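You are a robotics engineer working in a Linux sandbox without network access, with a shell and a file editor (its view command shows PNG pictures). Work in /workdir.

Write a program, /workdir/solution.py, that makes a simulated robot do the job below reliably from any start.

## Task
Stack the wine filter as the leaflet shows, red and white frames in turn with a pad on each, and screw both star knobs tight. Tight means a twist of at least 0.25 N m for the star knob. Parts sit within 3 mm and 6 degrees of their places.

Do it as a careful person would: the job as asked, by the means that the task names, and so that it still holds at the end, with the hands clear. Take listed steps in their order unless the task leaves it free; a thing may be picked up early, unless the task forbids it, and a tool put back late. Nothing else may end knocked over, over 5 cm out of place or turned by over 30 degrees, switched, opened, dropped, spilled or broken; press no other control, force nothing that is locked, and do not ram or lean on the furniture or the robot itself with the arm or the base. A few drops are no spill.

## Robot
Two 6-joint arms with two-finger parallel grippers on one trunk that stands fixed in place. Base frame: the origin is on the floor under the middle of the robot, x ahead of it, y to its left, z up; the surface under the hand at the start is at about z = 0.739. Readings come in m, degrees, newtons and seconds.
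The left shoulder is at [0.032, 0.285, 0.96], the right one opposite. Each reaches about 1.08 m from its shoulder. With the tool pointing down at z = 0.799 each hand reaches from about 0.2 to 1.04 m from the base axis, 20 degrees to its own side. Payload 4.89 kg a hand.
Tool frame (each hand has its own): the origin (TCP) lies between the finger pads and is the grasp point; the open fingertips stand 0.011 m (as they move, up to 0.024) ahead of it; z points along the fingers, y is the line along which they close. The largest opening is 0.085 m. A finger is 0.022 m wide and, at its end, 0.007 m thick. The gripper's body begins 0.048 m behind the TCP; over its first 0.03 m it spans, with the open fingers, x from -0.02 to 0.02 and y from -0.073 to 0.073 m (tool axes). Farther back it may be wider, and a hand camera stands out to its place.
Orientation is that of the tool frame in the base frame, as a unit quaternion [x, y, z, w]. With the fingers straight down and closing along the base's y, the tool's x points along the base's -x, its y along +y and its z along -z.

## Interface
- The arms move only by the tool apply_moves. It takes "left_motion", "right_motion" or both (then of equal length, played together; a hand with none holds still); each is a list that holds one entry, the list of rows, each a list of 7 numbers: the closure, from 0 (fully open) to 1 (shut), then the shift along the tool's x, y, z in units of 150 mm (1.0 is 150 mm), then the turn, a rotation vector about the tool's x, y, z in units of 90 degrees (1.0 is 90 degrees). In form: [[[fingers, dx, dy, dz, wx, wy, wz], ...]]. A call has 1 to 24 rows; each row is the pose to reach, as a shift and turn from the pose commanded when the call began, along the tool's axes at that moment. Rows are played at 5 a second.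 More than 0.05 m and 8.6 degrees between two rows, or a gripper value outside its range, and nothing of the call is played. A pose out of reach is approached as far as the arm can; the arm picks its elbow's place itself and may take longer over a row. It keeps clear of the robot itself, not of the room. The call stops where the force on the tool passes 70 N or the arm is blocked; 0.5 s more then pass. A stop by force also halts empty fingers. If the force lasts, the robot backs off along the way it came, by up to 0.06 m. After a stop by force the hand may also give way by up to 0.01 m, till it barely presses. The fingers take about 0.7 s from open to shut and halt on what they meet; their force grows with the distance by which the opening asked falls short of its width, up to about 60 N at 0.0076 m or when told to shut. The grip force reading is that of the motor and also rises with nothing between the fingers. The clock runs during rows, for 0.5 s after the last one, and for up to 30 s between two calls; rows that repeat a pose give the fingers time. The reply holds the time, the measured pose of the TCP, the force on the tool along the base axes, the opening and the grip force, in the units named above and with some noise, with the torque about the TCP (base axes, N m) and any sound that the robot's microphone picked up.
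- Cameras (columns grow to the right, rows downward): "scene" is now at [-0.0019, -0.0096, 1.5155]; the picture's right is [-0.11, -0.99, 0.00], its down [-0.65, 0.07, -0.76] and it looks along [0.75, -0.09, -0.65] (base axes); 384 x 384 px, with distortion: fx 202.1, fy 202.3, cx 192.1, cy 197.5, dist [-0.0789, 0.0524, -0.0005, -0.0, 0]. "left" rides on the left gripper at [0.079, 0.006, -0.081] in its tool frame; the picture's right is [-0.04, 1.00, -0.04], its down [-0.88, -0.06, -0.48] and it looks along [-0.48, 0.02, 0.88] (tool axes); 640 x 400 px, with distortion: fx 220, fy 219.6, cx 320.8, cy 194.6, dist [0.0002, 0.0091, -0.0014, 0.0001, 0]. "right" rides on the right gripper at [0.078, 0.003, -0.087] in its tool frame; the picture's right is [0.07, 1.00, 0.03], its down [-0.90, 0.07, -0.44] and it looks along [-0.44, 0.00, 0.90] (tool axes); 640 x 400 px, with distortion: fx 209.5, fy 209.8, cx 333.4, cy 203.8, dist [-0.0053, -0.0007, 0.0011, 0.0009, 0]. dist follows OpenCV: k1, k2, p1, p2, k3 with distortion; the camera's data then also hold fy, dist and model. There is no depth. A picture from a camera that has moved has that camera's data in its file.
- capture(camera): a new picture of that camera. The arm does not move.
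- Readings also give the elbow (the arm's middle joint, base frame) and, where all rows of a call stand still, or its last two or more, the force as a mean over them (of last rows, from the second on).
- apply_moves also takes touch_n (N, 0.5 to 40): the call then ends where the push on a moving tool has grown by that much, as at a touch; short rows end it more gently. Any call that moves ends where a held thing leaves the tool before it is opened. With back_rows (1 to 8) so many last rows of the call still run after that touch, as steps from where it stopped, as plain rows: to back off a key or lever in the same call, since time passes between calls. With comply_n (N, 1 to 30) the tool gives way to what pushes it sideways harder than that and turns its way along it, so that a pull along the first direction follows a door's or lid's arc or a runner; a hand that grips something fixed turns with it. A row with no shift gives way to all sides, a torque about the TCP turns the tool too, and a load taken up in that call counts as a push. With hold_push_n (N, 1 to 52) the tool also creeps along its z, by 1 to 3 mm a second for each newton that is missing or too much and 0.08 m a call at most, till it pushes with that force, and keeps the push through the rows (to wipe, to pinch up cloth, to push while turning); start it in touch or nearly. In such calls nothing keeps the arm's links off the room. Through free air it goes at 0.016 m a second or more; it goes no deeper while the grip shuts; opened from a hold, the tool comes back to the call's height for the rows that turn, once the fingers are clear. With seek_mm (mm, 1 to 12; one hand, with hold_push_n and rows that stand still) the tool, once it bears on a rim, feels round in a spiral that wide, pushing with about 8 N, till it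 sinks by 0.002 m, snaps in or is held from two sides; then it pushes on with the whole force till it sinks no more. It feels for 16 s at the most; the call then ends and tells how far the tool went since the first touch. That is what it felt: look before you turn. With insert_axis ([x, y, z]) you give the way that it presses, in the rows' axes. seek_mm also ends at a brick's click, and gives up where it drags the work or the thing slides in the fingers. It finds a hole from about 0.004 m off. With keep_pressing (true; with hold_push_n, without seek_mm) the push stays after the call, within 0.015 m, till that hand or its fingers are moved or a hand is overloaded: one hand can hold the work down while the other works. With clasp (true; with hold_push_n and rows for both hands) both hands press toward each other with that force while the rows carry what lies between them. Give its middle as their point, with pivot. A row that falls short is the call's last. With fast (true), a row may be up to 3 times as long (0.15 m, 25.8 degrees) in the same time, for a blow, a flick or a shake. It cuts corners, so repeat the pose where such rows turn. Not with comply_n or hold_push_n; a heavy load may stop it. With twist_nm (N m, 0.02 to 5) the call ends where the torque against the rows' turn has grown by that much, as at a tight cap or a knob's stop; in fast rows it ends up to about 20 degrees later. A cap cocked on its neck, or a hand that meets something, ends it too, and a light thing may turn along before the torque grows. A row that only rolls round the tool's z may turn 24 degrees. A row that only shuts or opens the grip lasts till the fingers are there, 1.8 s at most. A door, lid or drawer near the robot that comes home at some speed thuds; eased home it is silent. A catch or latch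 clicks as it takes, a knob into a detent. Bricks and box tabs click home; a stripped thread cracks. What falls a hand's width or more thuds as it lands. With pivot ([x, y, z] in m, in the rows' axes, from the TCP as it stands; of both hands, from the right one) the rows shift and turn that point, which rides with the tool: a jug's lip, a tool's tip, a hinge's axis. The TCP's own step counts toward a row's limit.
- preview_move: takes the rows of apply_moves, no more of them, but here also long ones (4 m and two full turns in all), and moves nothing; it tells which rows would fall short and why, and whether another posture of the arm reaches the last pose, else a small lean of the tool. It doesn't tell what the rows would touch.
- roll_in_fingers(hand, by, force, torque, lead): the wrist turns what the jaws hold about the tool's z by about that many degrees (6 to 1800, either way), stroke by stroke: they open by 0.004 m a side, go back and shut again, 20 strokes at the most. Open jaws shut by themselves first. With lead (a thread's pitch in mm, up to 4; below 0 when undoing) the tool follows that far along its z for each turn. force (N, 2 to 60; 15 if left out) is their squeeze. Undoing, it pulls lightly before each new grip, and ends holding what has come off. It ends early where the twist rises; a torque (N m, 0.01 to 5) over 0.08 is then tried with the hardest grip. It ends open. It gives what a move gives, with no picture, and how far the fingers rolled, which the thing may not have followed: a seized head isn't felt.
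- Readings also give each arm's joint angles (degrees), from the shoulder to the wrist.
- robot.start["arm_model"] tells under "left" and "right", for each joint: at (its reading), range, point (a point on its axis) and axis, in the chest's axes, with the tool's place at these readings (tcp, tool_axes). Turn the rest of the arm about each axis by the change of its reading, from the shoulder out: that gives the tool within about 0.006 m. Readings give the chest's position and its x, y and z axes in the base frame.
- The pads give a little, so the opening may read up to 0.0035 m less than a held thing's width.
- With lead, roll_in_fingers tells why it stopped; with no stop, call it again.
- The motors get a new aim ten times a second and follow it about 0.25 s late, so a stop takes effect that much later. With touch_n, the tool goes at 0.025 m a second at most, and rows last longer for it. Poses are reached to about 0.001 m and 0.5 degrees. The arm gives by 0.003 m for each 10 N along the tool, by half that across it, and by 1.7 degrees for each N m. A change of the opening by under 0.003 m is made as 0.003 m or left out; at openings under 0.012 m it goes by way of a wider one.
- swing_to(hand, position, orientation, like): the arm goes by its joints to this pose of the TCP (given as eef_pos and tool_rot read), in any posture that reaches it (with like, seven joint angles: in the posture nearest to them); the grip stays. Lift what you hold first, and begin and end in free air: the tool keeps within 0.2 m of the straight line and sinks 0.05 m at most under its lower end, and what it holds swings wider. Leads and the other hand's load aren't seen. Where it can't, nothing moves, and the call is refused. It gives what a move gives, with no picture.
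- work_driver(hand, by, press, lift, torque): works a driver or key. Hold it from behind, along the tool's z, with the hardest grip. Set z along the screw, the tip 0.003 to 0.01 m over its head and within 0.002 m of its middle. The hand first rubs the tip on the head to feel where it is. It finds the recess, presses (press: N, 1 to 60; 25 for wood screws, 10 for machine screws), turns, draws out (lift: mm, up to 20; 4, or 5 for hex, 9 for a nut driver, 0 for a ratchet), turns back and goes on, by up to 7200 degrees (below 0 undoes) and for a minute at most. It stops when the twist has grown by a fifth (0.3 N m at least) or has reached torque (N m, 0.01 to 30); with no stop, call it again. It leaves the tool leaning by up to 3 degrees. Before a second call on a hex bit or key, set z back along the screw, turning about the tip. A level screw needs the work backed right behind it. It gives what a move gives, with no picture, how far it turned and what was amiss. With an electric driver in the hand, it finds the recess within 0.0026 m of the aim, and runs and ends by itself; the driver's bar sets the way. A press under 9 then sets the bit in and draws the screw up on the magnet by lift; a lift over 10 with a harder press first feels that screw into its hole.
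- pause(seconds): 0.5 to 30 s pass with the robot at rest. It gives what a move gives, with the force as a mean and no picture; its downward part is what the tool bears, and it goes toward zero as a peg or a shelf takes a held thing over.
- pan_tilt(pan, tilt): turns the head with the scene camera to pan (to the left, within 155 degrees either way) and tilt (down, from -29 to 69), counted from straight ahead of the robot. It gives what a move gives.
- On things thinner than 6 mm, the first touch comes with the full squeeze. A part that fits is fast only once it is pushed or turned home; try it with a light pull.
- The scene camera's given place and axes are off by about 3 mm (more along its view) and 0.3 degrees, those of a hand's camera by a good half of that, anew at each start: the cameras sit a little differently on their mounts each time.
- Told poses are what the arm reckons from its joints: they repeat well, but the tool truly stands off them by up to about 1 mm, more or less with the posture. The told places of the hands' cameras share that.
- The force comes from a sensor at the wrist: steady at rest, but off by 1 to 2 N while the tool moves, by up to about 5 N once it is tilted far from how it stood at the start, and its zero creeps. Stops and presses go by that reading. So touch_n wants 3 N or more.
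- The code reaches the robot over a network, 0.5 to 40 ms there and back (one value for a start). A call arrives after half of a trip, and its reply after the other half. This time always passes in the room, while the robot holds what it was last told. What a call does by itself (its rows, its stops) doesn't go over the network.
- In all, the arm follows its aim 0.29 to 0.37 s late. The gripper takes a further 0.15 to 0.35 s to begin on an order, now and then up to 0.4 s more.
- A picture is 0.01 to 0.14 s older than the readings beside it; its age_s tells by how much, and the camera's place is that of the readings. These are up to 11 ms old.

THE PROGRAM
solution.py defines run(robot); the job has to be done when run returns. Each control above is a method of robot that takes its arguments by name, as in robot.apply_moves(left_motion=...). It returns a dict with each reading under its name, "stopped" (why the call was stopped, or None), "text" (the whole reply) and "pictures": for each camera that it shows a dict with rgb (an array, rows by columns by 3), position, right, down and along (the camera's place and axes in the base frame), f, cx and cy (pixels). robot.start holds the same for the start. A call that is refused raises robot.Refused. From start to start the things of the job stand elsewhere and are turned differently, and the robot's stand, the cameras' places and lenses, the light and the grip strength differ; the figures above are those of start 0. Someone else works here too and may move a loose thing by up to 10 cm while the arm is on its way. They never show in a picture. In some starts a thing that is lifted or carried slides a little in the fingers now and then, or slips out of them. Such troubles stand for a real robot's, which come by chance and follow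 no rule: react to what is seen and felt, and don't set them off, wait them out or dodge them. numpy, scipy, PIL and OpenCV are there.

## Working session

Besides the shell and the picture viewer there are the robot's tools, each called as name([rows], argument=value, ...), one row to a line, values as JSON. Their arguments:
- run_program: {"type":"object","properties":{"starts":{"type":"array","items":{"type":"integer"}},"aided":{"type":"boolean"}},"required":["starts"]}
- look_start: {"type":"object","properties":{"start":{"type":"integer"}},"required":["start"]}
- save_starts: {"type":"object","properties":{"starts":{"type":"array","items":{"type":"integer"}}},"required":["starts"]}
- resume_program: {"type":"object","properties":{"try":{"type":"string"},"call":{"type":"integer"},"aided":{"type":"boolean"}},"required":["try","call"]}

Start 0 reads:
clock: 0.0
left_eef_pos: [0.5293, 0.1837, 1.0037]
left_tool_rot: [0.0, 1.0, 0.0, 0.0]
left_contact_force: [0.0, 0.0, 0.0]
left_ft_torque: [0.0, 0.0, 0.0]
left_width: 0.0853
left_gripper_force: 0.1
left_joint angles: [11.9, 5.5, 0.0, 105.0, 110.5, 90.0, 11.9]
left_elbow: [0.0991, 0.405, 1.383]
right_eef_pos: [0.5758, -0.4029, 1.0469]
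right_tool_rot: [0.0, 1.0, 0.0, 0.0]
right_contact_force: [0.0, 0.0, 0.0]
right_ft_torque: [0.0, 0.0, 0.0]
right_width: 0.0853
right_gripper_force: 0.1
right_joint angles: [-13.1, 2.5, 0.0, 101.6, 104.1, 90.0, -13.2]
right_elbow: [0.0789, -0.4168, 1.3849]
chest position: [0.0, -0.0, 0.9597]
chest axes: [[1.0, -0.0004, 0.0], [0.0004, 1.0, 0.0], [0.0, 0.0, 1.0]]
head pan, tilt: [-6.5, 40.6]
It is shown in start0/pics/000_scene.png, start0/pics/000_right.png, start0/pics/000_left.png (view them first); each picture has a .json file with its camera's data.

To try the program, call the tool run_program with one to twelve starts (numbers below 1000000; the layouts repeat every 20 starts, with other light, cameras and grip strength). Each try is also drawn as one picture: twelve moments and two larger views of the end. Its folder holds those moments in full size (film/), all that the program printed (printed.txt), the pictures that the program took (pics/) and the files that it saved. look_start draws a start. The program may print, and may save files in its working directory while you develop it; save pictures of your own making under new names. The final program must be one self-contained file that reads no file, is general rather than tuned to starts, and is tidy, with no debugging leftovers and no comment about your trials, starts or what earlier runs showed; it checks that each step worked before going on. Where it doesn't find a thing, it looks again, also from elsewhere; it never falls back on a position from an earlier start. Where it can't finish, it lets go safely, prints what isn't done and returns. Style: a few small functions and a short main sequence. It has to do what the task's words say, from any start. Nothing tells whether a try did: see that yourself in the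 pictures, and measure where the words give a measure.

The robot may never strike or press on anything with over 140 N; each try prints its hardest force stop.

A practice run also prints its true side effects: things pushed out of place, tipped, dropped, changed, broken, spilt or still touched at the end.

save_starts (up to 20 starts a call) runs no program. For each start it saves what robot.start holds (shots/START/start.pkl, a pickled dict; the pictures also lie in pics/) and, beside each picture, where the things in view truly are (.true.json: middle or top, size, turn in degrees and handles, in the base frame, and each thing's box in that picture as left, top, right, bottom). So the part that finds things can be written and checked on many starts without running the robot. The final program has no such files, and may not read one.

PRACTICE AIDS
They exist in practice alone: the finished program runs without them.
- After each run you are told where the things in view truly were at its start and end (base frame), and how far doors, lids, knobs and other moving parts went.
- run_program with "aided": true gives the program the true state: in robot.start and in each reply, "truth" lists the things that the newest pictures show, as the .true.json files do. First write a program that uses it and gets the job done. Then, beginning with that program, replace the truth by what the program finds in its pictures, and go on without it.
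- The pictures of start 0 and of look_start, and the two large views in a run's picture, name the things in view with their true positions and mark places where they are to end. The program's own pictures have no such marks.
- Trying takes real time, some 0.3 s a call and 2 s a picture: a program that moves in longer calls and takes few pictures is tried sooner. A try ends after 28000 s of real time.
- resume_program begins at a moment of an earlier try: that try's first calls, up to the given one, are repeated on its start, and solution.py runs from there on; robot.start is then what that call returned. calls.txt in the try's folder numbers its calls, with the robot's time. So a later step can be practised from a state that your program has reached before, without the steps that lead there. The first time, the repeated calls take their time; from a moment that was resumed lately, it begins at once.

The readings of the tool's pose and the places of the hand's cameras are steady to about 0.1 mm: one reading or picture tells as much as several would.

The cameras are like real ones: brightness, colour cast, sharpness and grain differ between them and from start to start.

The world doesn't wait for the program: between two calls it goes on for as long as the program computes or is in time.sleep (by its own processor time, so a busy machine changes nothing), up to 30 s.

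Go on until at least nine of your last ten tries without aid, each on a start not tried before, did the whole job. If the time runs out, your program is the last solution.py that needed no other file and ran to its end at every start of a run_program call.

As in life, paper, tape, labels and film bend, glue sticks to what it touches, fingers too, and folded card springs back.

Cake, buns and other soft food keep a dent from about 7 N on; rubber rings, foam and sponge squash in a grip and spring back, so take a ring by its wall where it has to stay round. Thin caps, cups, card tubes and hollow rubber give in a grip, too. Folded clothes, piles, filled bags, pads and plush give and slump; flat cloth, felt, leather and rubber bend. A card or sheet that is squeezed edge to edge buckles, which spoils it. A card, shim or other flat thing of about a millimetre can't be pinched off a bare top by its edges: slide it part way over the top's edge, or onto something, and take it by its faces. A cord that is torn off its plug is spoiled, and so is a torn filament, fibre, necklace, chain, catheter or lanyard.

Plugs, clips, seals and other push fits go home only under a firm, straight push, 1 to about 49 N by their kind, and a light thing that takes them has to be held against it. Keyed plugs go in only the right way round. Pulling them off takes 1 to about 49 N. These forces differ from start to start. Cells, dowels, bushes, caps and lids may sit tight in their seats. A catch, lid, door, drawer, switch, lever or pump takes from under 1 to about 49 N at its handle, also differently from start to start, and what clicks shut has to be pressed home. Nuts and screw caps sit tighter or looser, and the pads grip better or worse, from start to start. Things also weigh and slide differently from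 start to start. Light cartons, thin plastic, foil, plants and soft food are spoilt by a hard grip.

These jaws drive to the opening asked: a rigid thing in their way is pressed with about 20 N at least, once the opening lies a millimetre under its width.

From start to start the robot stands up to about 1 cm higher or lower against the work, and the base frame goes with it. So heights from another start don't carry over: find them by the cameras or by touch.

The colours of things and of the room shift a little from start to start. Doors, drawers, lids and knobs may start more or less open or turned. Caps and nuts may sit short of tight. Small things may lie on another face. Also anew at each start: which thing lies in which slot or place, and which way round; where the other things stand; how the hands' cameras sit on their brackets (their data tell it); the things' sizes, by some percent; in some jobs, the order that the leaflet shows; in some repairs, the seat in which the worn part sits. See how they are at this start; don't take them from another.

```bash
cd /workdir && ls -laR . | head -50 && cat start0/pics/*.json; nproc; free -g
```

```text
.:
total 16
drwxr-xr-x  4 agent agent 4096 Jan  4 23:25 .
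drwxr-xr-x 22 root  root  4096 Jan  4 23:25 ..
drwxr-xr-x  2 agent agent 4096 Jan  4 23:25 pics
drwxr-xr-x  3 agent agent 4096 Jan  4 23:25 start0

./pics:
total 8
drwxr-xr-x 2 agent agent 4096 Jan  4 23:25 .
drwxr-xr-x 4 agent agent 4096 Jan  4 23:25 ..

./start0:
total 12
drwxr-xr-x 3 agent agent 4096 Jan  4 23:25 .
drwxr-xr-x 4 agent agent 4096 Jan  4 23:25 ..
drwxr-xr-x 2 agent agent 4096 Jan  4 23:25 pics

./start0/pics:
total 980
drwxr-xr-x 2 agent agent   4096 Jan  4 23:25 .
drwxr-xr-x 3 agent agent   4096 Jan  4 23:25 ..
-rw-r--r-- 1 agent agent    275 Jan  1  1970 000_left.json
-rw-r--r-- 1 agent agent 373255 Jan  1  1970 000_left.png
-rw-r--r-- 1 agent agent    277 Jan  1  1970 000_right.json
-rw-r--r-- 1 agent agent 363263 Jan  1  1970 000_right.png
-rw-r--r-- 1 agent agent    278 Jan  1  1970 000_scene.json
-rw-r--r-- 1 agent agent 238236 Jan  1  1970 000_scene.png
{"position": [0.4511, 0.1899, 1.0858], "right": [0.0452, 0.9979, 0.0452], "down": [0.8763, -0.0614, 0.4778], "along": [0.4796, 0.018, -0.8773], "f": 220.0, "cx": 320.8, "cy": 194.6, "fy": 219.6, "dist": [0.0002, 0.0091, -0.0014, 0.0001, 0], "model": "radial", "age_s": 0.099}{"position": [0.498, -0.4003, 1.1345], "right": [-0.0678, 0.9973, -0.0301], "down": [0.8957, 0.074, 0.4384], "along": [0.4395, 0.0027, -0.8982], "f": 209.5, "cx": 333.4, "cy": 203.8, "fy": 209.8, "dist": [-0.0053, -0.0007, 0.0011, 0.0009, 0], "model": "radial", "age_s": 0.098}{"position": [-0.0019, -0.0096, 1.5155], "right": [-0.1136, -0.9935, 0.0], "down": [-0.6463, 0.0739, -0.7595], "along": [0.7546, -0.0863, -0.6505], "f": 202.1, "cx": 192.1, "cy": 197.5, "fy": 202.3, "dist": [-0.0789, 0.0524, -0.0005, -0.0, 0], "model": "radial", "age_s": 0.093}2
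               total        used        free      shared  buff/cache   available
Mem:               3           0           3           0           0           3
Swap:              0           0           0
```

View /workdir/start0/pics/000_scene.png

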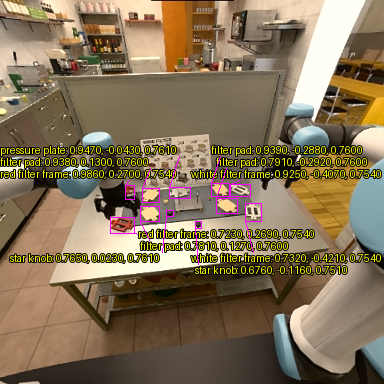

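View /workdir/start0/pics/000_right.png

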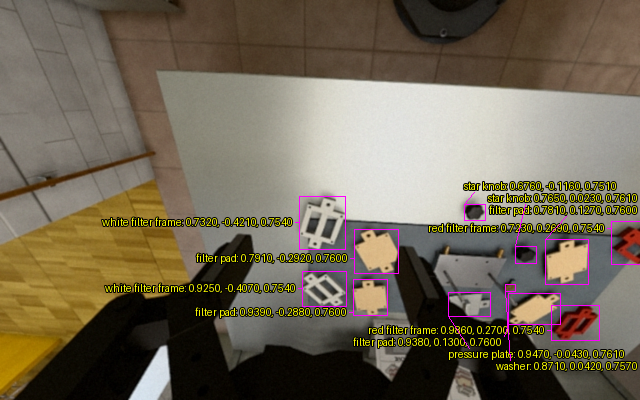

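View /workdir/start0/pics/000_left.png

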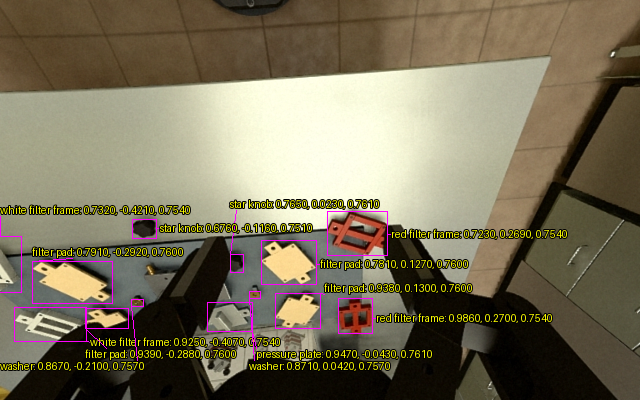

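save_starts(starts=[0,1,2,3,4,5,6,7,8,9,10,11,12,13,14,15,16,17,18,19])

```text
shots/0: start.pkl, pics/000_scene.true.json, pics/000_right.true.json, pics/000_left.true.json
shots/1: start.pkl, pics/000_scene.true.json, pics/000_right.true.json, pics/000_left.true.json
shots/2: start.pkl, pics/000_scene.true.json, pics/000_right.true.json, pics/000_left.true.json
shots/3: start.pkl, pics/000_scene.true.json, pics/000_right.true.json, pics/000_left.true.json
shots/4: start.pkl, pics/000_scene.true.json, pics/000_right.true.json, pics/000_left.true.json
shots/5: start.pkl, pics/000_scene.true.json, pics/000_right.true.json, pics/000_left.true.json
shots/6: start.pkl, pics/000_scene.true.json, pics/000_right.true.json, pics/000_left.true.json
shots/7: start.pkl, pics/000_scene.true.json, pics/000_right.true.json, pics/000_left.true.json
shots/8: start.pkl, pics/000_scene.true.json, pics/000_right.true.json, pics/000_left.true.json
shots/9: start.pkl, pics/000_scene.true.json, pics/000_right.true.json, pics/000_left.true.json
shots/10: start.pkl, pics/000_scene.true.json, pics/000_right.true.json, pics/000_left.true.json
shots/11: start.pkl, pics/000_scene.true.json, pics/000_right.true.json, pics/000_left.true.json
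shots/12: start.pkl, pics/000_scene.true.json, pics/000_right.true.json, pics/000_left.true.json
shots/13: start.pkl, pics/000_scene.true.json, pics/000_right.true.json, pics/000_left.true.json
shots/14: start.pkl, pics/000_scene.true.json, pics/000_right.true.json, pics/000_left.true.json
shots/15: start.pkl, pics/000_scene.true.json, pics/000_right.true.json, pics/000_left.true.json
shots/16: start.pkl, pics/000_scene.true.json, pics/000_right.true.json, pics/000_left.true.json
shots/17: start.pkl, pics/000_scene.true.json, pics/000_right.true.json, pics/000_left.true.json
shots/18: start.pkl, pics/000_scene.true.json, pics/000_right.true.json, pics/000_left.true.json
shots/19: start.pkl, pics/000_scene.true.json, pics/000_right.true.json, pics/000_left.true.json
```

look_start(start=1)

```text
clock: 0.0
left_eef_pos: [0.6611, 0.4369, 1.0949]
left_tool_rot: [0.0, 1.0, 0.0, 0.0]
left_contact_force: [0.0, 0.0, 0.0]
left_ft_torque: [0.0, 0.0, 0.0]
left_width: 0.0851
left_gripper_force: 0.2
left_joint angles: [-14.5, 13.0, 0.0, 82.5, 95.5, 90.0, -14.5]
left_elbow: [0.1549, 0.437, 1.3739]
right_eef_pos: [0.5483, -0.118, 1.0028]
right_tool_rot: [0.001, 1.0, 0.0, 0.0]
right_contact_force: [0.0, 0.0, 0.0]
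right_ft_torque: [0.0, 0.0, 0.0]
right_width: 0.0851
right_gripper_force: 0.1
right_joint angles: [18.2, 12.1, 0.0, 97.4, 109.5, 90.0, 18.3]
right_elbow: [0.1421, -0.3858, 1.376]
chest position: [-0.0001, -0.0, 0.96]
chest axes: [[1.0, -0.0002, 0.0], [0.0002, 1.0, 0.0], [0.0, 0.0, 1.0]]
head pan, tilt: [8.7, 41.6]
pictures: runs/002_start1/pics/000_scene.png, runs/002_start1/pics/000_right.png, runs/002_start1/pics/000_left.png
```

```bash
cd /workdir && cat shots/0/pics/000_scene.true.json; echo; ls shots/0/pics; python3 -c "
import pickle
d=pickle.load(open('shots/0/start.pkl','rb'))
for k,v in d.items():
    if k=='pictures':
        for c,p in v.items(): print(c,{a:(b if a!='rgb' else b.shape) for a,b in p.items()})
    else: print(k,v)
"; python3 -c "import cv2, scipy, numpy, sys; print(cv2.__version__, scipy.__version__, numpy.__version__, sys.version)"; pip list 2>/dev/null
```

```text
{"time_s": 0.0, "things": [{"name": "red filter frame", "centre": [0.723, 0.269, 0.754], "size": [0.125, 0.079, 0.011], "yaw": -114.0, "tilt": 0, "foot_top_z": [0.749, 0.76], "box": [110, 217, 134, 233]}, {"name": "filter pad", "centre": [0.781, 0.127, 0.76], "size": [0.125, 0.079, 0.004], "yaw": -151.0, "tilt": 0, "foot_top_z": [0.758, 0.762], "box": [140, 206, 159, 221]}, {"name": "white filter frame", "centre": [0.925, -0.407, 0.754], "size": [0.125, 0.079, 0.011], "yaw": 42.0, "tilt": 0, "foot_top_z": [0.749, 0.76], "box": [230, 184, 250, 196]}, {"name": "filter pad", "centre": [0.791, -0.292, 0.76], "size": [0.125, 0.079, 0.004], "yaw": -148.0, "tilt": 0, "foot_top_z": [0.758, 0.762], "box": [216, 198, 237, 213]}, {"name": "red filter frame", "centre": [0.986, 0.27, 0.754], "size": [0.125, 0.079, 0.011], "yaw": 4.0, "tilt": 0, "foot_top_z": [0.749, 0.76], "box": [125, 185, 134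, 199]}, {"name": "filter pad", "centre": [0.938, 0.13, 0.76], "size": [0.125, 0.079, 0.004], "yaw": 150.0, "tilt": 0, "foot_top_z": [0.758, 0.762], "box": [142, 188, 159, 202]}, {"name": "white filter frame", "centre": [0.732, -0.421, 0.754], "size": [0.125, 0.079, 0.011], "yaw": -14.0, "tilt": 0, "foot_top_z": [0.749, 0.76], "box": [245, 203, 261, 221]}, {"name": "filter pad", "centre": [0.939, -0.288, 0.76], "size": [0.125, 0.079, 0.004], "yaw": 14.0, "tilt": 0, "foot_top_z": [0.758, 0.762], "box": [211, 183, 229, 196]}, {"name": "pressure plate", "centre": [0.947, -0.043, 0.761], "size": [0.125, 0.079, 0.024], "yaw": 104.0, "tilt": 0, "foot_top_z": [0.749, 0.773], "box": [169, 187, 190, 198]}, {"name": "washer", "centre": [0.871, 0.042, 0.757], "size": [0.022, 0.022, 0.002], "yaw": 63.0, "tilt": 0, "foot_top_z": [0.756, 0.759]}, {"name": "washer", "centre": [0.867, -0.21, 0.757], "size": [0.022, 0.022, 0.002], "yaw": 103.0, "tilt": 0, "foot_top_z": [0.756, 0.759]}, {"name": "star knob", "centre": [0.765, 0.023, 0.761], "size": [0.035, 0.03, 0.024], "yaw": -85.0, "tilt": 0, "foot_top_z": [0.749, 0.773], "box": [166, 210, 173, 216]}, {"name": "star knob", "centre": [0.676, -0.116, 0.751], "size": [0.035, 0.03, 0.024], "yaw": -51.0, "tilt": 0, "foot_top_z": [0.739, 0.764], "box": [195, 221, 201, 228]}]}
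000_left.json
000_left.png
000_left.true.json
000_right.json
000_right.png
000_right.true.json
000_scene.json
000_scene.png
000_scene.true.json
stopped None
text clock: 0.0
left_eef_pos: [0.5293, 0.1837, 1.0037]
left_tool_rot: [0.0, 1.0, 0.0, 0.0]
left_contact_force: [0.0, 0.0, 0.0]
left_ft_torque: [0.0, 0.0, 0.0]
left_width: 0.0853
left_gripper_force: 0.1
left_joint angles: [11.9, 5.5, 0.0, 105.0, 110.5, 90.0, 11.9]
left_elbow: [0.0991, 0.405, 1.383]
right_eef_pos: [0.5758, -0.4029, 1.0469]
right_tool_rot: [0.0, 1.0, 0.0, 0.0]
right_contact_force: [0.0, 0.0, 0.0]
right_ft_torque: [0.0, 0.0, 0.0]
right_width: 0.0853
right_gripper_force: 0.1
right_joint angles: [-13.1, 2.5, 0.0, 101.6, 104.1, 90.0, -13.2]
right_elbow: [0.0789, -0.4168, 1.3849]
chest position: [0.0, -0.0, 0.9597]
chest axes: [[1.0, -0.0004, 0.0], [0.0004, 1.0, 0.0], [0.0, 0.0, 1.0]]
head pan, tilt: [-6.5, 40.6]
clock 0.0
left_eef_pos [0.5293, 0.1837, 1.0037]
left_tool_rot [0.0, 1.0, 0.0, 0.0]
left_contact_force [0.0, 0.0, 0.0]
left_ft_torque [0.0, 0.0, 0.0]
left_width 0.0853
left_gripper_force 0.1
left_joint angles [11.9, 5.5, 0.0, 105.0, 110.5, 90.0, 11.9]
left_elbow [0.0991, 0.405, 1.383]
right_eef_pos [0.5758, -0.4029, 1.0469]
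right_tool_rot [0.0, 1.0, 0.0, 0.0]
right_contact_force [0.0, 0.0, 0.0]
right_ft_torque [0.0, 0.0, 0.0]
right_width 0.0853
right_gripper_force 0.1
right_joint angles [-13.1, 2.5, 0.0, 101.6, 104.1, 90.0, -13.2]
right_elbow [0.0789, -0.4168, 1.3849]
chest position [0.0, -0.0, 0.9597]
chest axes [[1.0, -0.0004, 0.0], [0.0004, 1.0, 0.0], [0.0, 0.0, 1.0]]
head pan, tilt [-6.5, 40.6]
scene {'position': array([-0.0019, -0.0096,  1.5155]), 'right': array([-0.1136, -0.9935,  0.    ]), 'down': array([-0.6463,  0.0739, -0.7595]), 'along': array([ 0.7546, -0.0863, -0.6505]), 'f': 202.1, 'cx': 192.1, 'cy': 197.5, 'fy': 202.3, 'dist': array([-0.0789,  0.0524, -0.0005, -0.    ,  0.    ]), 'model': 'radial', 'age_s': 0.093, 'rgb': (384, 384, 3)}
right {'position': array([ 0.498 , -0.4003,  1.1345]), 'right': array([-0.0678,  0.9973, -0.0301]), 'down': array([0.8957, 0.074 , 0.4384]), 'along': array([ 0.4395,  0.0027, -0.8982]), 'f': 209.5, 'cx': 333.4, 'cy': 203.8, 'fy': 209.8, 'dist': array([-0.0053, -0.0007,  0.0011,  0.0009,  0.    ]), 'model': 'radial', 'age_s': 0.098, 'rgb': (400, 640, 3)}
left {'position': array([0.4511, 0.1899, 1.0858]), 'right': array([0.0452, 0.9979, 0.0452]), 'down': array([ 0.8763, -0.0614,  0.4778]), 'along': array([ 0.4796,  0.018 , -0.8773]), 'f': 220.0, 'cx': 320.8, 'cy': 194.6, 'fy': 219.6, 'dist': array([ 0.0002,  0.0091, -0.0014,  0.0001,  0.    ]), 'model': 'radial', 'age_s': 0.099, 'rgb': (400, 640, 3)}
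arm_model {'left': {'at': [11.91, 5.51, 0.0, 104.98, 110.49, 89.97, 11.91], 'range': [[-170.0, 170.0], [-95.0, 112.0], [0.0, 0.0], [2.0, 164.0], [-66.0, 273.0], [-170.0, 170.0], [-175.0, 175.0]], 'point': [[0.06, 0.42, 0.0], [0.0315, 0.285, 0.0], [0.0315, 0.285, 0.0], [0.0985, 0.4047, 0.423], [0.4578, 0.3289, 0.2859], [0.4315, 0.2047, 0.2859], [0.5294, 0.1839, 0.1859]], 'axis': [[0.0, 0.0, -1.0], [0.2065, 0.9785, 0.0], [0.0, 0.0, 0.0], [0.2065, 0.9785, 0.0], [-0.2065, -0.9785, 0.0], [0.9785, -0.2065, 0.0001], [0.0, 0.0006, 1.0]], 'slides': [False, False, False, False, False, False, False], 'tcp': [0.5294, 0.1839, 0.0438], 'tool_axes': [[-1.0, 0.0002, 0.0], [0.0002, 1.0, -0.0006], [0.0, -0.0006, -1.0]]}, 'right': {'at': [-13.13, 2.46, 0.0, 101.65, 104.14, 89.99, -13.15], 'range': [[-170.0, 170.0], [-95.0, 112.0], [0.0, 0.0], [2.0, 164.0], [-66.0, 273.0], [-170.0, 170.0], [-175.0, 175.0]], 'point': [[0.06, -0.42, 0.0], [0.0913, -0.2856, 0.0], [0.0913, -0.2856, 0.0], [0.0794, -0.4173, 0.4246], [0.4496, -0.5037, 0.329], [0.4785, -0.38, 0.329], [0.5759, -0.4027, 0.2291]], 'axis': [[0.0, 0.0, 1.0], [0.2271, 0.9739, 0.0], [0.0, 0.0, 0.0], [0.2271, 0.9739, 0.0], [-0.2271, -0.9739, 0.0], [-0.9739, 0.2271, -0.0005], [0.0005, 0.0, -1.0]], 'slides': [False, False, False, False, False, False, False], 'tcp': [0.576, -0.4027, 0.087], 'tool_axes': [[-1.0, -0.0005, -0.0005], [-0.0005, 1.0, 0.0], [0.0005, 0.0, -1.0]]}}
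4.12.0 1.16.1 2.3.5 3.13.15 (main, Aug  5 2026, 12:25:43) [GCC 15.3.0]
```

View /workdir/runs/002_start1/pics/000_scene.png

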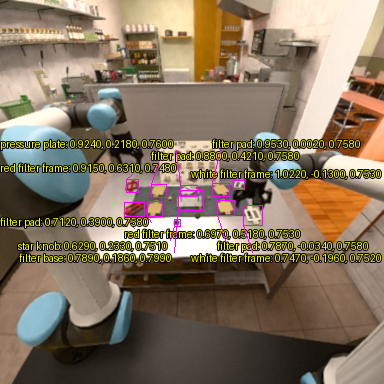

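```bash
cd /workdir && cat > tab.py <<'E'
import json,glob,pickle
import numpy as np
for s in range(20):
    th={}
    for c in ['scene','left','right']:
        for t in json.load(open(f'shots/{s}/pics/000_{c}.true.json'))['things']:
            th[(t['name'],tuple(t['centre']))]=t
    d=pickle.load(open(f'shots/{s}/start.pkl','rb'))
    print('---',s,d['left_eef_pos'],d['right_eef_pos'],d['head pan, tilt'])
    for k in sorted(th):
        t=th[k]; print('  ',{a:b for a,b in t.items() if a not in('box',)}.values())
E
python3 tab.py | sed 's/dict_values//' | head -100
```

```text
--- 0 [0.5293, 0.1837, 1.0037] [0.5758, -0.4029, 1.0469] [-6.5, 40.6]
   (['filter pad', [0.781, 0.127, 0.76], [0.125, 0.079, 0.004], -151.0, 0, [0.758, 0.762]])
   (['filter pad', [0.791, -0.292, 0.76], [0.125, 0.079, 0.004], -148.0, 0, [0.758, 0.762]])
   (['filter pad', [0.938, 0.13, 0.76], [0.125, 0.079, 0.004], 150.0, 0, [0.758, 0.762]])
   (['filter pad', [0.939, -0.288, 0.76], [0.125, 0.079, 0.004], 14.0, 0, [0.758, 0.762]])
   (['pressure plate', [0.947, -0.043, 0.761], [0.125, 0.079, 0.024], 104.0, 0, [0.749, 0.773]])
   (['red filter frame', [0.723, 0.269, 0.754], [0.125, 0.079, 0.011], -114.0, 0, [0.749, 0.76]])
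   (['red filter frame', [0.986, 0.27, 0.754], [0.125, 0.079, 0.011], 4.0, 0, [0.749, 0.76]])
   (['star knob', [0.676, -0.116, 0.751], [0.035, 0.03, 0.024], -51.0, 0, [0.739, 0.764]])
   (['star knob', [0.765, 0.023, 0.761], [0.035, 0.03, 0.024], -85.0, 0, [0.749, 0.773]])
   (['washer', [0.867, -0.21, 0.757], [0.022, 0.022, 0.002], 103.0, 0, [0.756, 0.759]])
   (['washer', [0.871, 0.042, 0.757], [0.022, 0.022, 0.002], 63.0, 0, [0.756, 0.759]])
   (['white filter frame', [0.732, -0.421, 0.754], [0.125, 0.079, 0.011], -14.0, 0, [0.749, 0.76]])
   (['white filter frame', [0.925, -0.407, 0.754], [0.125, 0.079, 0.011], 42.0, 0, [0.749, 0.76]])
--- 1 [0.6611, 0.4369, 1.0949] [0.5483, -0.118, 1.0028] [8.7, 41.6]
   (['filter base', [0.789, 0.186, 0.799], [0.155, 0.117, 0.103], -80.0, 0, [0.747, 0.85]])
   (['filter pad', [0.712, 0.39, 0.758], [0.13, 0.082, 0.004], -173.0, 0, [0.756, 0.76]])
   (['filter pad', [0.787, -0.034, 0.758], [0.13, 0.082, 0.004], -161.0, 0, [0.756, 0.76]])
   (['filter pad', [0.88, 0.421, 0.758], [0.13, 0.082, 0.004], -180.0, 0, [0.756, 0.76]])
   (['filter pad', [0.953, 0.002, 0.758], [0.13, 0.082, 0.004], -149.0, 0, [0.756, 0.76]])
   (['pressure plate', [0.924, 0.218, 0.76], [0.13, 0.082, 0.025], 144.0, 0, [0.747, 0.772]])
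   (['red filter frame', [0.697, 0.518, 0.753], [0.13, 0.082, 0.012], -31.0, 0, [0.747, 0.759]])
   (['red filter frame', [0.915, 0.631, 0.748], [0.13, 0.082, 0.012], 17.0, 6, [0.738, 0.759]])
   (['star knob', [0.629, 0.233, 0.751], [0.036, 0.031, 0.026], 160.0, 180, [0.738, 0.763]])
   (['star knob', [0.687, 0.122, 0.751], [0.036, 0.031, 0.026], 170.0, 0, [0.738, 0.763]])
   (['washer', [0.82, 0.322, 0.756], [0.023, 0.023, 0.002], -80.0, 0, [0.755, 0.757]])
   (['washer', [0.864, 0.073, 0.756], [0.023, 0.023, 0.002], -58.0, 0, [0.755, 0.757]])
   (['white filter frame', [0.747, -0.196, 0.752], [0.13, 0.082, 0.012], 16.0, 8, [0.737, 0.767]])
   (['white filter frame', [1.022, -0.13, 0.753], [0.13, 0.082, 0.012], 165.0, 0, [0.747, 0.759]])
--- 2 [0.6629, 0.2538, 1.0108] [0.5717, -0.2517, 1.066] [-2.6, 53.8]
   (['filter base', [0.628, 0.016, 0.804], [0.152, 0.115, 0.101], -84.0, 0, [0.753, 0.854]])
   (['filter pad', [0.574, 0.218, 0.764], [0.128, 0.081, 0.004], -5.0, 0, [0.762, 0.766]])
   (['filter pad', [0.613, -0.197, 0.764], [0.128, 0.081, 0.004], 0.0, 0, [0.762, 0.766]])
   (['filter pad', [0.725, 0.233, 0.764], [0.128, 0.081, 0.004], -169.0, 0, [0.762, 0.766]])
   (['filter pad', [0.765, -0.183, 0.764], [0.128, 0.081, 0.004], -153.0, 0, [0.762, 0.766]])
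   (['grey plastic board', [0.67, 0.02, 0.753], [0.724, 0.278, 0.019], -84.0, 0, [0.744, 0.762]])
   (['pressure plate', [0.764, 0.007, 0.765], [0.128, 0.081, 0.025], -43.0, 0, [0.753, 0.778]])
   (['red filter frame', [0.485, 0.377, 0.756], [0.128, 0.081, 0.011], 16.0, 7, [0.743, 0.769]])
   (['red filter frame', [0.758, 0.373, 0.759], [0.128, 0.081, 0.011], 91.0, 0, [0.753, 0.765]])
   (['star knob', [0.476, -0.09, 0.756], [0.036, 0.031, 0.025], 53.0, 180, [0.744, 0.769]])
   (['star knob', [0.519, 0.0, 0.756], [0.036, 0.031, 0.025], -58.0, 0, [0.744, 0.769]])
   (['washer', [0.664, 0.149, 0.762], [0.023, 0.023, 0.002], 128.0, 0, [0.761, 0.763]])
   (['washer', [0.688, -0.101, 0.762], [0.023, 0.023, 0.002], 87.0, 0, [0.761, 0.763]])
   (['white filter frame', [0.569, -0.391, 0.754], [0.128, 0.081, 0.011], 178.0, 7, [0.744, 0.765]])
   (['white filter frame', [0.78, -0.367, 0.756], [0.128, 0.081, 0.011], 74.0, 5, [0.743, 0.768]])
   (['wine filter leaflet', [0.931, 0.078, 0.876], [0.42, 0.193, 0.265], -81.0, 0, [0.744, 1.009]])
--- 3 [0.4725, 0.3676, 1.0821] [0.593, -0.1133, 1.0215] [19.7, 42.7]
   (['filter base', [0.736, 0.19, 0.798], [0.154, 0.116, 0.103], -81.0, 0, [0.746, 0.849]])
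   (['filter pad', [0.672, 0.39, 0.758], [0.13, 0.082, 0.004], -9.0, 0, [0.756, 0.759]])
   (['filter pad', [0.728, -0.027, 0.758], [0.13, 0.082, 0.004], -16.0, 0, [0.756, 0.759]])
   (['filter pad', [0.824, 0.421, 0.758], [0.13, 0.082, 0.004], 11.0, 0, [0.756, 0.759]])
   (['filter pad', [0.89, -0.006, 0.758], [0.13, 0.082, 0.004], 12.0, 0, [0.756, 0.759]])
   (['pressure plate', [0.878, 0.129, 0.759], [0.13, 0.082, 0.025], -87.0, 0, [0.746, 0.771]])
   (['red filter frame', [0.639, 0.539, 0.752], [0.13, 0.082, 0.012], -46.0, 0, [0.746, 0.758]])
   (['red filter frame', [0.822, 0.593, 0.75], [0.13, 0.082, 0.012], 42.0, 7, [0.735, 0.764]])
   (['star knob', [0.669, 0.044, 0.759], [0.036, 0.031, 0.025], -142.0, 0, [0.746, 0.772]])
   (['star knob', [0.673, 0.311, 0.759], [0.036, 0.031, 0.025], -144.0, 0, [0.746, 0.772]])
   (['washer', [0.773, 0.322, 0.755], [0.023, 0.023, 0.002], -74.0, 0, [0.754, 0.756]])
   (['washer', [0.809, 0.068, 0.755], [0.023, 0.023, 0.002], -99.0, 0, [0.754, 0.756]])
   (['white filter frame', [0.752, -0.169, 0.752], [0.13, 0.082, 0.012], -164.0, 0, [0.746, 0.758]])
   (['white filter frame', [1.01, -0.156, 0.748], [0.13, 0.082, 0.012], -77.0, 7, [0.737, 0.759]])
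--- 4 [0.5836, 0.1685, 1.0332] [0.6434, -0.3486, 1.0787] [-4.4, 43.8]
   (['filter base', [0.75, -0.072, 0.801], [0.155, 0.117, 0.103], -99.0, 0, [0.749, 0.853]])
   (['filter pad', [0.688, -0.276, 0.761], [0.131, 0.083, 0.004], -15.0, 0, [0.759, 0.763]])
   (['filter pad', [0.751, 0.141, 0.761], [0.131, 0.083, 0.004], -34.0, 0, [0.759, 0.763]])
   (['filter pad', [0.841, -0.303, 0.761], [0.131, 0.083, 0.004], -24.0, 0, [0.759, 0.763]])
   (['filter pad', [0.902, 0.119, 0.761], [0.131, 0.083, 0.004], 163.0, 0, [0.759, 0.763]])
   (['grey plastic board', [0.794, -0.079, 0.749], [0.733, 0.289, 0.02], -99.0, 0, [0.739, 0.759]])
   (['pressure plate', [0.887, -0.077, 0.762], [0.131, 0.083, 0.025], -63.0, 0, [0.749, 0.774]])
   (['red filter frame', [0.788, 0.316, 0.752], [0.131, 0.083, 0.012], -107.0, 6, [0.739, 0.766]])
   (['red filter frame', [0.965, 0.306, 0.751], [0.131, 0.083, 0.012], 110.0, 5, [0.738, 0.764]])
   (['star knob', [0.669, -0.191, 0.762], [0.037, 0.032, 0.026], 29.0, 0, [0.749, 0.775]])
   (['star knob', [0.879, 0.026, 0.762], [0.037, 0.032, 0.026], 28.0, 0, [0.749, 0.775]])
   (['washer', [0.784, -0.206, 0.758], [0.023, 0.023, 0.002], -99.0, 0, [0.757, 0.759]])
   (['washer', [0.825, 0.04, 0.758], [0.023, 0.023, 0.002], 67.0, 0, [0.757, 0.759]])
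   (['white filter frame', [0.693, -0.418, 0.755], [0.131, 0.083, 0.012], 179.0, 0, [0.749, 0.761]])
   (['white filter frame', [0.83, -0.433, 0.755], [0.131, 0.083, 0.012], 32.0, 0, [0.749, 0.761]])
--- 5 [0.5548, 0.0817, 1.1007] [0.6414, -0.3826, 1.0695] [-13.8, 44.3]
   (['filter base', [0.781, -0.169, 0.802], [0.153, 0.116, 0.102], -105.0, 0, [0.751, 0.853]])
   (['filter pad', [0.696, -0.377, 0.762], [0.129, 0.082, 0.004], -34.0, 0, [0.761, 0.764]])
   (['filter pad', [0.801, 0.061, 0.762], [0.129, 0.082, 0.004], -7.0, 0, [0.761, 0.764]])
   (['filter pad', [0.845, -0.421, 0.762], [0.129, 0.082, 0.004], -37.0, 0, [0.761, 0.764]])
   (['filter pad', [0.958, 0.014, 0.762], [0.129, 0.082, 0.004], 162.0, 0, [0.761, 0.764]])
   (['grey plastic board', [0.825, -0.18, 0.751], [0.778, 0.297, 0.019], -105.0, 0, [0.742, 0.761]])
   (['pressure plate', [0.915, -0.224, 0.764], [0.129, 0.082, 0.025], -47.0, 0, [0.751, 0.776]])
   (['red filter frame', [0.834, 0.186, 0.757], [0.129, 0.082, 0.012], -173.0, 0, [0.751, 0.763]])
   (['red filter frame', [1.064, 0.087, 0.755], [0.129, 0.082, 0.012], -171.0, 7, [0.74, 0.77]])
   (['star knob', [0.657, -0.187, 0.754], [0.036, 0.031, 0.025], 3.0, 0, [0.742, 0.767]])
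   (['star knob', [0.924, 0.156, 0.764], [0.036, 0.031, 0.025], -141.0, 0, [0.751, 0.777]])
   (['washer', [0.804, -0.312, 0.76], [0.023, 0.023, 0.002], 66.0, 0, [0.759, 0.761]])
   (['washer', [0.866, -0.047, 0.76], [0.023, 0.023, 0.002], 89.0, 0, [0.759, 0.761]])
   (['white filter frame', [0.628, -0.468, 0.757], [0.129, 0.082, 0.012], -9.0, 0, [0.751, 0.763]])
   (['white filter frame', [0.79, -0.555, 0.757], [0.129, 0.082, 0.012], -130.0, 0, [0.751, 0.763]])
--- 6 [0.6693, 0.4355, 1.0348] [0.5551, -0.0769, 1.0851] [11.0, 50.7]
   (['filter base', [0.682, 0.166, 0.802], [0.148, 0.112, 0.099], -79.0, 0, [0.753, 0.852]])
   (['filter pad', [0.603, 0.379, 0.765], [0.125, 0.079, 0.004], 32.0, 0, [0.763, 0.766]])
   (['filter pad', [0.694, -0.057, 0.765], [0.125, 0.079, 0.004], 161.0, 0, [0.763, 0.766]])
   (['filter pad', [0.758, 0.408, 0.765], [0.125, 0.079, 0.004], -164.0, 0, [0.763, 0.766]])
   (['filter pad', [0.845, -0.026, 0.765], [0.125, 0.079, 0.004], -2.0, 0, [0.763, 0.766]])
   (['grey plastic board', [0.725, 0.174, 0.753], [0.769, 0.285, 0.019], -79.0, 0, [0.743, 0.763]])
```

```bash
cd /workdir && cat > mont.py <<'E'
import pickle,cv2,numpy as np
ims=[]
for s in range(20):
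    d=pickle.load(open(f'shots/{s}/start.pkl','rb'))
    im=d['pictures']['scene']['rgb'][110:260,92:292]
    ims.append(cv2.resize(im,None,fx=2,fy=2,interpolation=cv2.INTER_CUBIC))
m=np.vstack([np.hstack(ims[i*4:i*4+4]) for i in range(5)])
cv2.imwrite('pics/m.png',m[:,:,::-1])
E
python3 mont.py
```

```text
(no output)
```

View /workdir/pics/m.png

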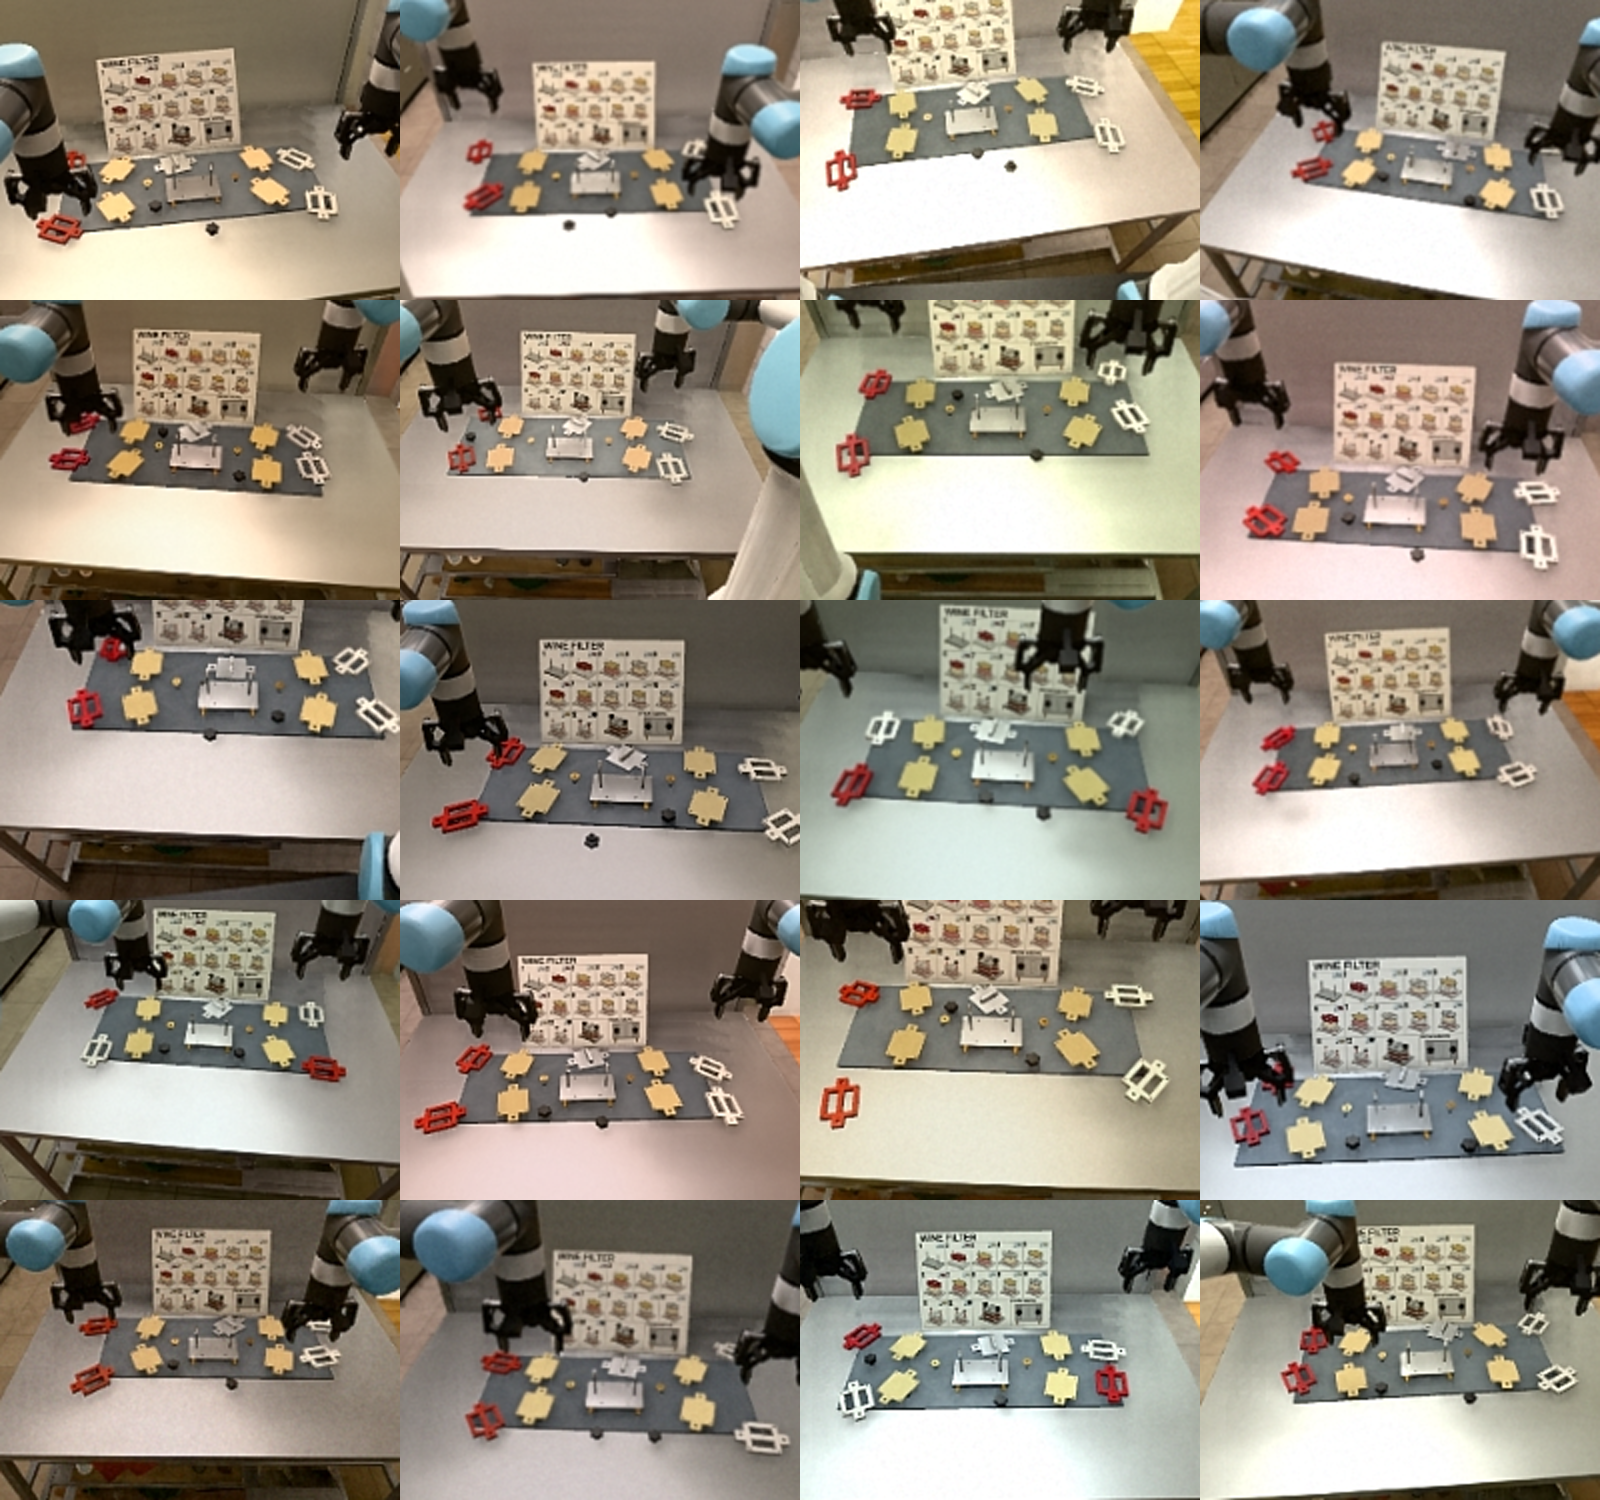

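```bash
cd /workdir && cat > tab2.py <<'E'
import json,glob,pickle,sys
import numpy as np
def truth(s):
    th={}
    for c in ['scene','left','right']:
        for t in json.load(open(f'shots/{s}/pics/000_{c}.true.json'))['things']:
            th[(t['name'],tuple(t['centre']))]=t
    return [th[k] for k in sorted(th)]
if __name__=='__main__':
  names=set(); keys=set()
  for s in map(int,sys.argv[1:]):
    T=truth(s)
    for t in T: names.add(t['name']); keys|=set(t)
    b=[t for t in T if t['name']=='filter base']
    print(s,'base',(b[0]['centre'],b[0]['yaw'],b[0]['size'][0]) if b else None)
    print('    ',' '.join(f"{t['name'][:1]}({t['centre'][0]:.2f},{t['centre'][1]:.2f},y{t['yaw']:.0f},t{t['tilt']})" for t in T if t['name'][:3] in('red','whi','sta','pre')), [t['tilt'] for t in T if t['name'] in ('filter pad','washer') and t['tilt']])
  print(names,keys)
E
python3 tab2.py $(seq 0 19)
```

```text
0 base None
     p(0.95,-0.04,y104,t0) r(0.72,0.27,y-114,t0) r(0.99,0.27,y4,t0) s(0.68,-0.12,y-51,t0) s(0.77,0.02,y-85,t0) w(0.73,-0.42,y-14,t0) w(0.93,-0.41,y42,t0) []
1 base ([0.789, 0.186, 0.799], -80.0, 0.155)
     p(0.92,0.22,y144,t0) r(0.70,0.52,y-31,t0) r(0.92,0.63,y17,t6) s(0.63,0.23,y160,t180) s(0.69,0.12,y170,t0) w(0.75,-0.20,y16,t8) w(1.02,-0.13,y165,t0) []
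2 base ([0.628, 0.016, 0.804], -84.0, 0.152)
     p(0.76,0.01,y-43,t0) r(0.48,0.38,y16,t7) r(0.76,0.37,y91,t0) s(0.48,-0.09,y53,t180) s(0.52,0.00,y-58,t0) w(0.57,-0.39,y178,t7) w(0.78,-0.37,y74,t5) []
3 base ([0.736, 0.19, 0.798], -81.0, 0.154)
     p(0.88,0.13,y-87,t0) r(0.64,0.54,y-46,t0) r(0.82,0.59,y42,t7) s(0.67,0.04,y-142,t0) s(0.67,0.31,y-144,t0) w(0.75,-0.17,y-164,t0) w(1.01,-0.16,y-77,t7) []
4 base ([0.75, -0.072, 0.801], -99.0, 0.155)
     p(0.89,-0.08,y-63,t0) r(0.79,0.32,y-107,t6) r(0.96,0.31,y110,t5) s(0.67,-0.19,y29,t0) s(0.88,0.03,y28,t0) w(0.69,-0.42,y179,t0) w(0.83,-0.43,y32,t0) []
5 base ([0.781, -0.169, 0.802], -105.0, 0.153)
     p(0.92,-0.22,y-47,t0) r(0.83,0.19,y-173,t0) r(1.06,0.09,y-171,t7) s(0.66,-0.19,y3,t0) s(0.92,0.16,y-141,t0) w(0.63,-0.47,y-9,t0) w(0.79,-0.56,y-130,t0) []
6 base ([0.682, 0.166, 0.802], -79.0, 0.148)
     p(0.82,0.17,y-58,t0) r(0.51,0.51,y-153,t8) r(0.78,0.56,y5,t0) s(0.59,0.05,y-93,t0) s(0.76,0.30,y-178,t0) w(0.77,-0.18,y28,t0) w(0.96,-0.13,y-8,t6) []
7 base ([0.697, 0.118, 0.807], -85.0, 0.16)
     p(0.84,0.11,y-31,t0) r(0.62,0.46,y-120,t0) r(0.87,0.50,y49,t7) s(0.57,0.04,y45,t0) s(0.66,0.23,y-34,t0) w(0.64,-0.25,y178,t0) w(0.84,-0.27,y-72,t6) []
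8 base ([0.645, -0.101, 0.803], -98.0, 0.151)
     p(0.76,-0.12,y-100,t0) r(0.66,0.27,y-167,t0) r(0.88,0.20,y175,t8) s(0.54,-0.04,y138,t0) s(0.57,-0.21,y132,t0) w(0.56,-0.47,y-150,t0) w(0.75,-0.46,y128,t0) []
9 base ([0.748, -0.166, 0.8], -104.0, 0.158)
     p(0.89,-0.21,y40,t0) r(0.75,0.24,y94,t6) r(0.98,0.13,y-25,t0) s(0.61,-0.07,y-164,t180) s(0.64,-0.26,y-163,t0) w(0.56,-0.53,y111,t6) w(0.76,-0.56,y82,t7) []
10 base ([0.631, -0.014, 0.811], -93.0, 0.159)
     p(0.78,0.01,y-106,t0) r(0.51,-0.36,y-25,t0) r(0.58,0.37,y169,t10) s(0.49,-0.11,y-91,t0) s(0.53,0.03,y-142,t0) w(0.79,0.33,y-4,t0) w(0.82,-0.37,y146,t7) []
11 base ([0.765, 0.043, 0.799], -84.0, 0.151)
     p(0.89,0.02,y-84,t0) r(0.67,0.40,y-14,t0) r(0.85,0.43,y-41,t9) s(0.67,0.15,y-68,t0) s(0.73,-0.09,y158,t0) w(0.71,-0.33,y-66,t0) w(0.93,-0.32,y1,t12) []
12 base ([0.707, 0.016, 0.802], -93.0, 0.149)
     p(0.86,-0.01,y-41,t0) r(0.60,-0.33,y-99,t0) r(0.90,0.41,y122,t6) s(0.64,-0.08,y-23,t0) s(0.65,0.15,y38,t0) w(0.64,0.36,y176,t0) w(0.83,-0.33,y173,t0) []
13 base ([0.683, 0.097, 0.806], -82.0, 0.159)
     p(0.83,0.11,y114,t0) r(0.55,0.48,y112,t6) r(0.78,0.47,y168,t0) s(0.58,0.04,y84,t0) s(0.59,0.20,y-13,t0) w(0.68,-0.29,y-169,t9) w(0.82,-0.28,y-112,t7) []
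14 base ([0.64, 0.057, 0.803], -89.0, 0.148)
     p(0.77,0.07,y43,t0) r(0.44,0.38,y-168,t0) r(0.77,0.42,y67,t8) s(0.57,-0.04,y-101,t0) s(0.72,0.17,y6,t0) w(0.53,-0.30,y-41,t8) w(0.80,-0.30,y91,t0) []
15 base ([0.737, -0.236, 0.808], -103.0, 0.152)
     p(0.90,-0.29,y61,t0) r(0.82,0.11,y-171,t0) r(0.99,0.03,y-7,t0) s(0.62,-0.36,y108,t0) s(0.70,-0.12,y137,t0) w(0.64,-0.55,y-165,t0) w(0.84,-0.64,y156,t10) []
16 base ([0.802, -0.138, 0.797], -94.0, 0.158)
     p(0.94,-0.21,y126,t0) r(0.71,0.23,y-63,t7) r(0.96,0.25,y91,t5) s(0.66,-0.18,y-168,t0) s(0.74,-0.01,y-103,t0) w(0.76,-0.48,y100,t0) w(0.93,-0.54,y-92,t6) []
17 base ([0.745, 0.022, 0.801], -90.0, 0.151)
     p(0.88,-0.00,y-99,t0) r(0.66,0.35,y-147,t0) r(0.88,0.36,y-106,t0) s(0.62,-0.08,y157,t0) s(0.63,0.06,y-29,t0) w(0.63,-0.34,y86,t7) w(0.96,-0.34,y-128,t7) []
18 base ([0.703, -0.009, 0.802], -93.0, 0.157)
     p(0.84,-0.05,y-80,t0) r(0.65,-0.37,y169,t0) r(0.91,0.36,y140,t0) s(0.60,-0.06,y65,t0) s(0.79,0.31,y-79,t0) w(0.64,0.33,y-161,t0) w(0.78,-0.38,y-102,t0) []
19 base ([0.756, 0.036, 0.798], -81.0, 0.15)
     p(0.93,-0.01,y75,t0) r(0.69,0.39,y33,t0) r(0.85,0.39,y12,t0) s(0.65,-0.09,y-127,t0) s(0.66,0.15,y33,t0) w(0.74,-0.33,y127,t0) w(0.98,-0.30,y148,t0) []
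{'filter base', 'grey plastic board', 'wine filter leaflet', 'star knob', 'white filter frame', 'red filter frame', 'filter pad', 'washer', 'pressure plate'} {'tilt', 'size', 'centre', 'foot_top_z', 'yaw', 'name', 'box'}
```

```bash
cd /workdir && cat > lib0.py <<'E'
import numpy as np, pickle, cv2
from scipy.spatial.transform import Rotation as Rot

def down(yaw=0.0, pitch=0.0):
    """tool down, camera on the robot's side for yaw 0; pitch>0 swings the fingers forward"""
    return (Rot.from_euler('z', yaw, degrees=True) * Rot.from_euler('y', -pitch, degrees=True) * Rot.from_quat([0,1,0,0])).as_matrix()

class Rb:
    def __init__(s, robot):
        s.r=robot; s.last=robot.start; s.grip={'left':0.,'right':0.}; s.n=0; s.log=[]
    def pose(s,h):
        return np.array(s.last[h+'_eef_pos']), Rot.from_quat(s.last[h+'_tool_rot']).as_matrix()
    def go(s,h,p,R=None,grip=None,step=0.04,ang=8,hold=0,**kw):
        if grip is not None: s.grip[h]=grip
        while True:
            p0,R0=s.pose(h)
            if R is None: R=R0
            d=R0.T@(np.array(p)-p0); w=Rot.from_matrix(R0.T@R).as_rotvec(degrees=True)
            n=int(max(1,np.ceil(np.linalg.norm(d)/step),np.ceil(np.linalg.norm(w)/ang)))
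            rows=[[s.grip[h],*(d*i/n/0.15),*(w*i/n/90)] for i in range(1,min(n,24)+1)]
            rows=(rows+[rows[-1]]*hold)[:24]
            s.last=s.r.apply_moves(**{h+'_motion':[[list(map(float,r)) for r in rows]]},**kw)
            if s.last['stopped']: print('STOP',s.last['stopped'])
            if n<=24 or s.last['stopped']: break
        return s.last
    def snap(s,c,tag=''):
        r=s.r.capture(camera=c)
        pickle.dump({'tag':tag,'cam':c,'r':dict(r),'last':{k:v for k,v in s.last.items() if k!='pictures'}},open(f'snap{s.n:03d}.pkl','wb')); s.n+=1
        return r
E
cat > ex1.py <<'E'
def run(robot):
    b=Rb(robot)
    r=b.go('left',[0.55,0.3,1.05],down())
    print(r['text']); print(r.keys(), r['pictures'].keys())
    r=b.go('right',[0.5,-0.35,1.05],down())
    # leaflet
    b.go('left',[0.74,0.05,1.0],down(9,45)); r=b.snap('left'); print(r['text'], r.keys())
    for y in (0.17,0.06,-0.05):
        for z in (1.03,0.93):
            b.go('left',[0.84-(y-0.06)*0.158+(z-1.0)*0.3,y,z],down(9,35)); b.snap('left')
    b.go('left',[0.65,0.05,1.0],down(0,0))
    for p,z in [((0.628,0.016),0.9),((0.574,0.218),0.81),((0.764,0.007),0.83),((0.758,0.373),0.81),((0.664,0.149),0.80),((0.519,0),0.80),((0.476,-0.09),0.80)]:
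        b.go('left',[p[0],p[1],0.92],down(0,0))
        b.go('left',[p[0]+0.02,p[1],z],down(0,0)); b.snap('left')
        b.go('left',[p[0],p[1],0.92],down(0,0))
    b.go('left',[0.50,0.016,0.92],down(0,0))
    b.go('left',[0.55,0.016,0.89],down(0,35)); b.snap('left')
    b.go('left',[0.50,0.19,0.89],down(0,35)); b.snap('left')
    b.go('left',[0.50,0.19,0.84],down(0,35)); b.snap('left')
    b.go('left',[0.50,0.19,1.0],down(0,0))
E
cat lib0.py ex1.py > solution.py
```

```text
(no output)
```

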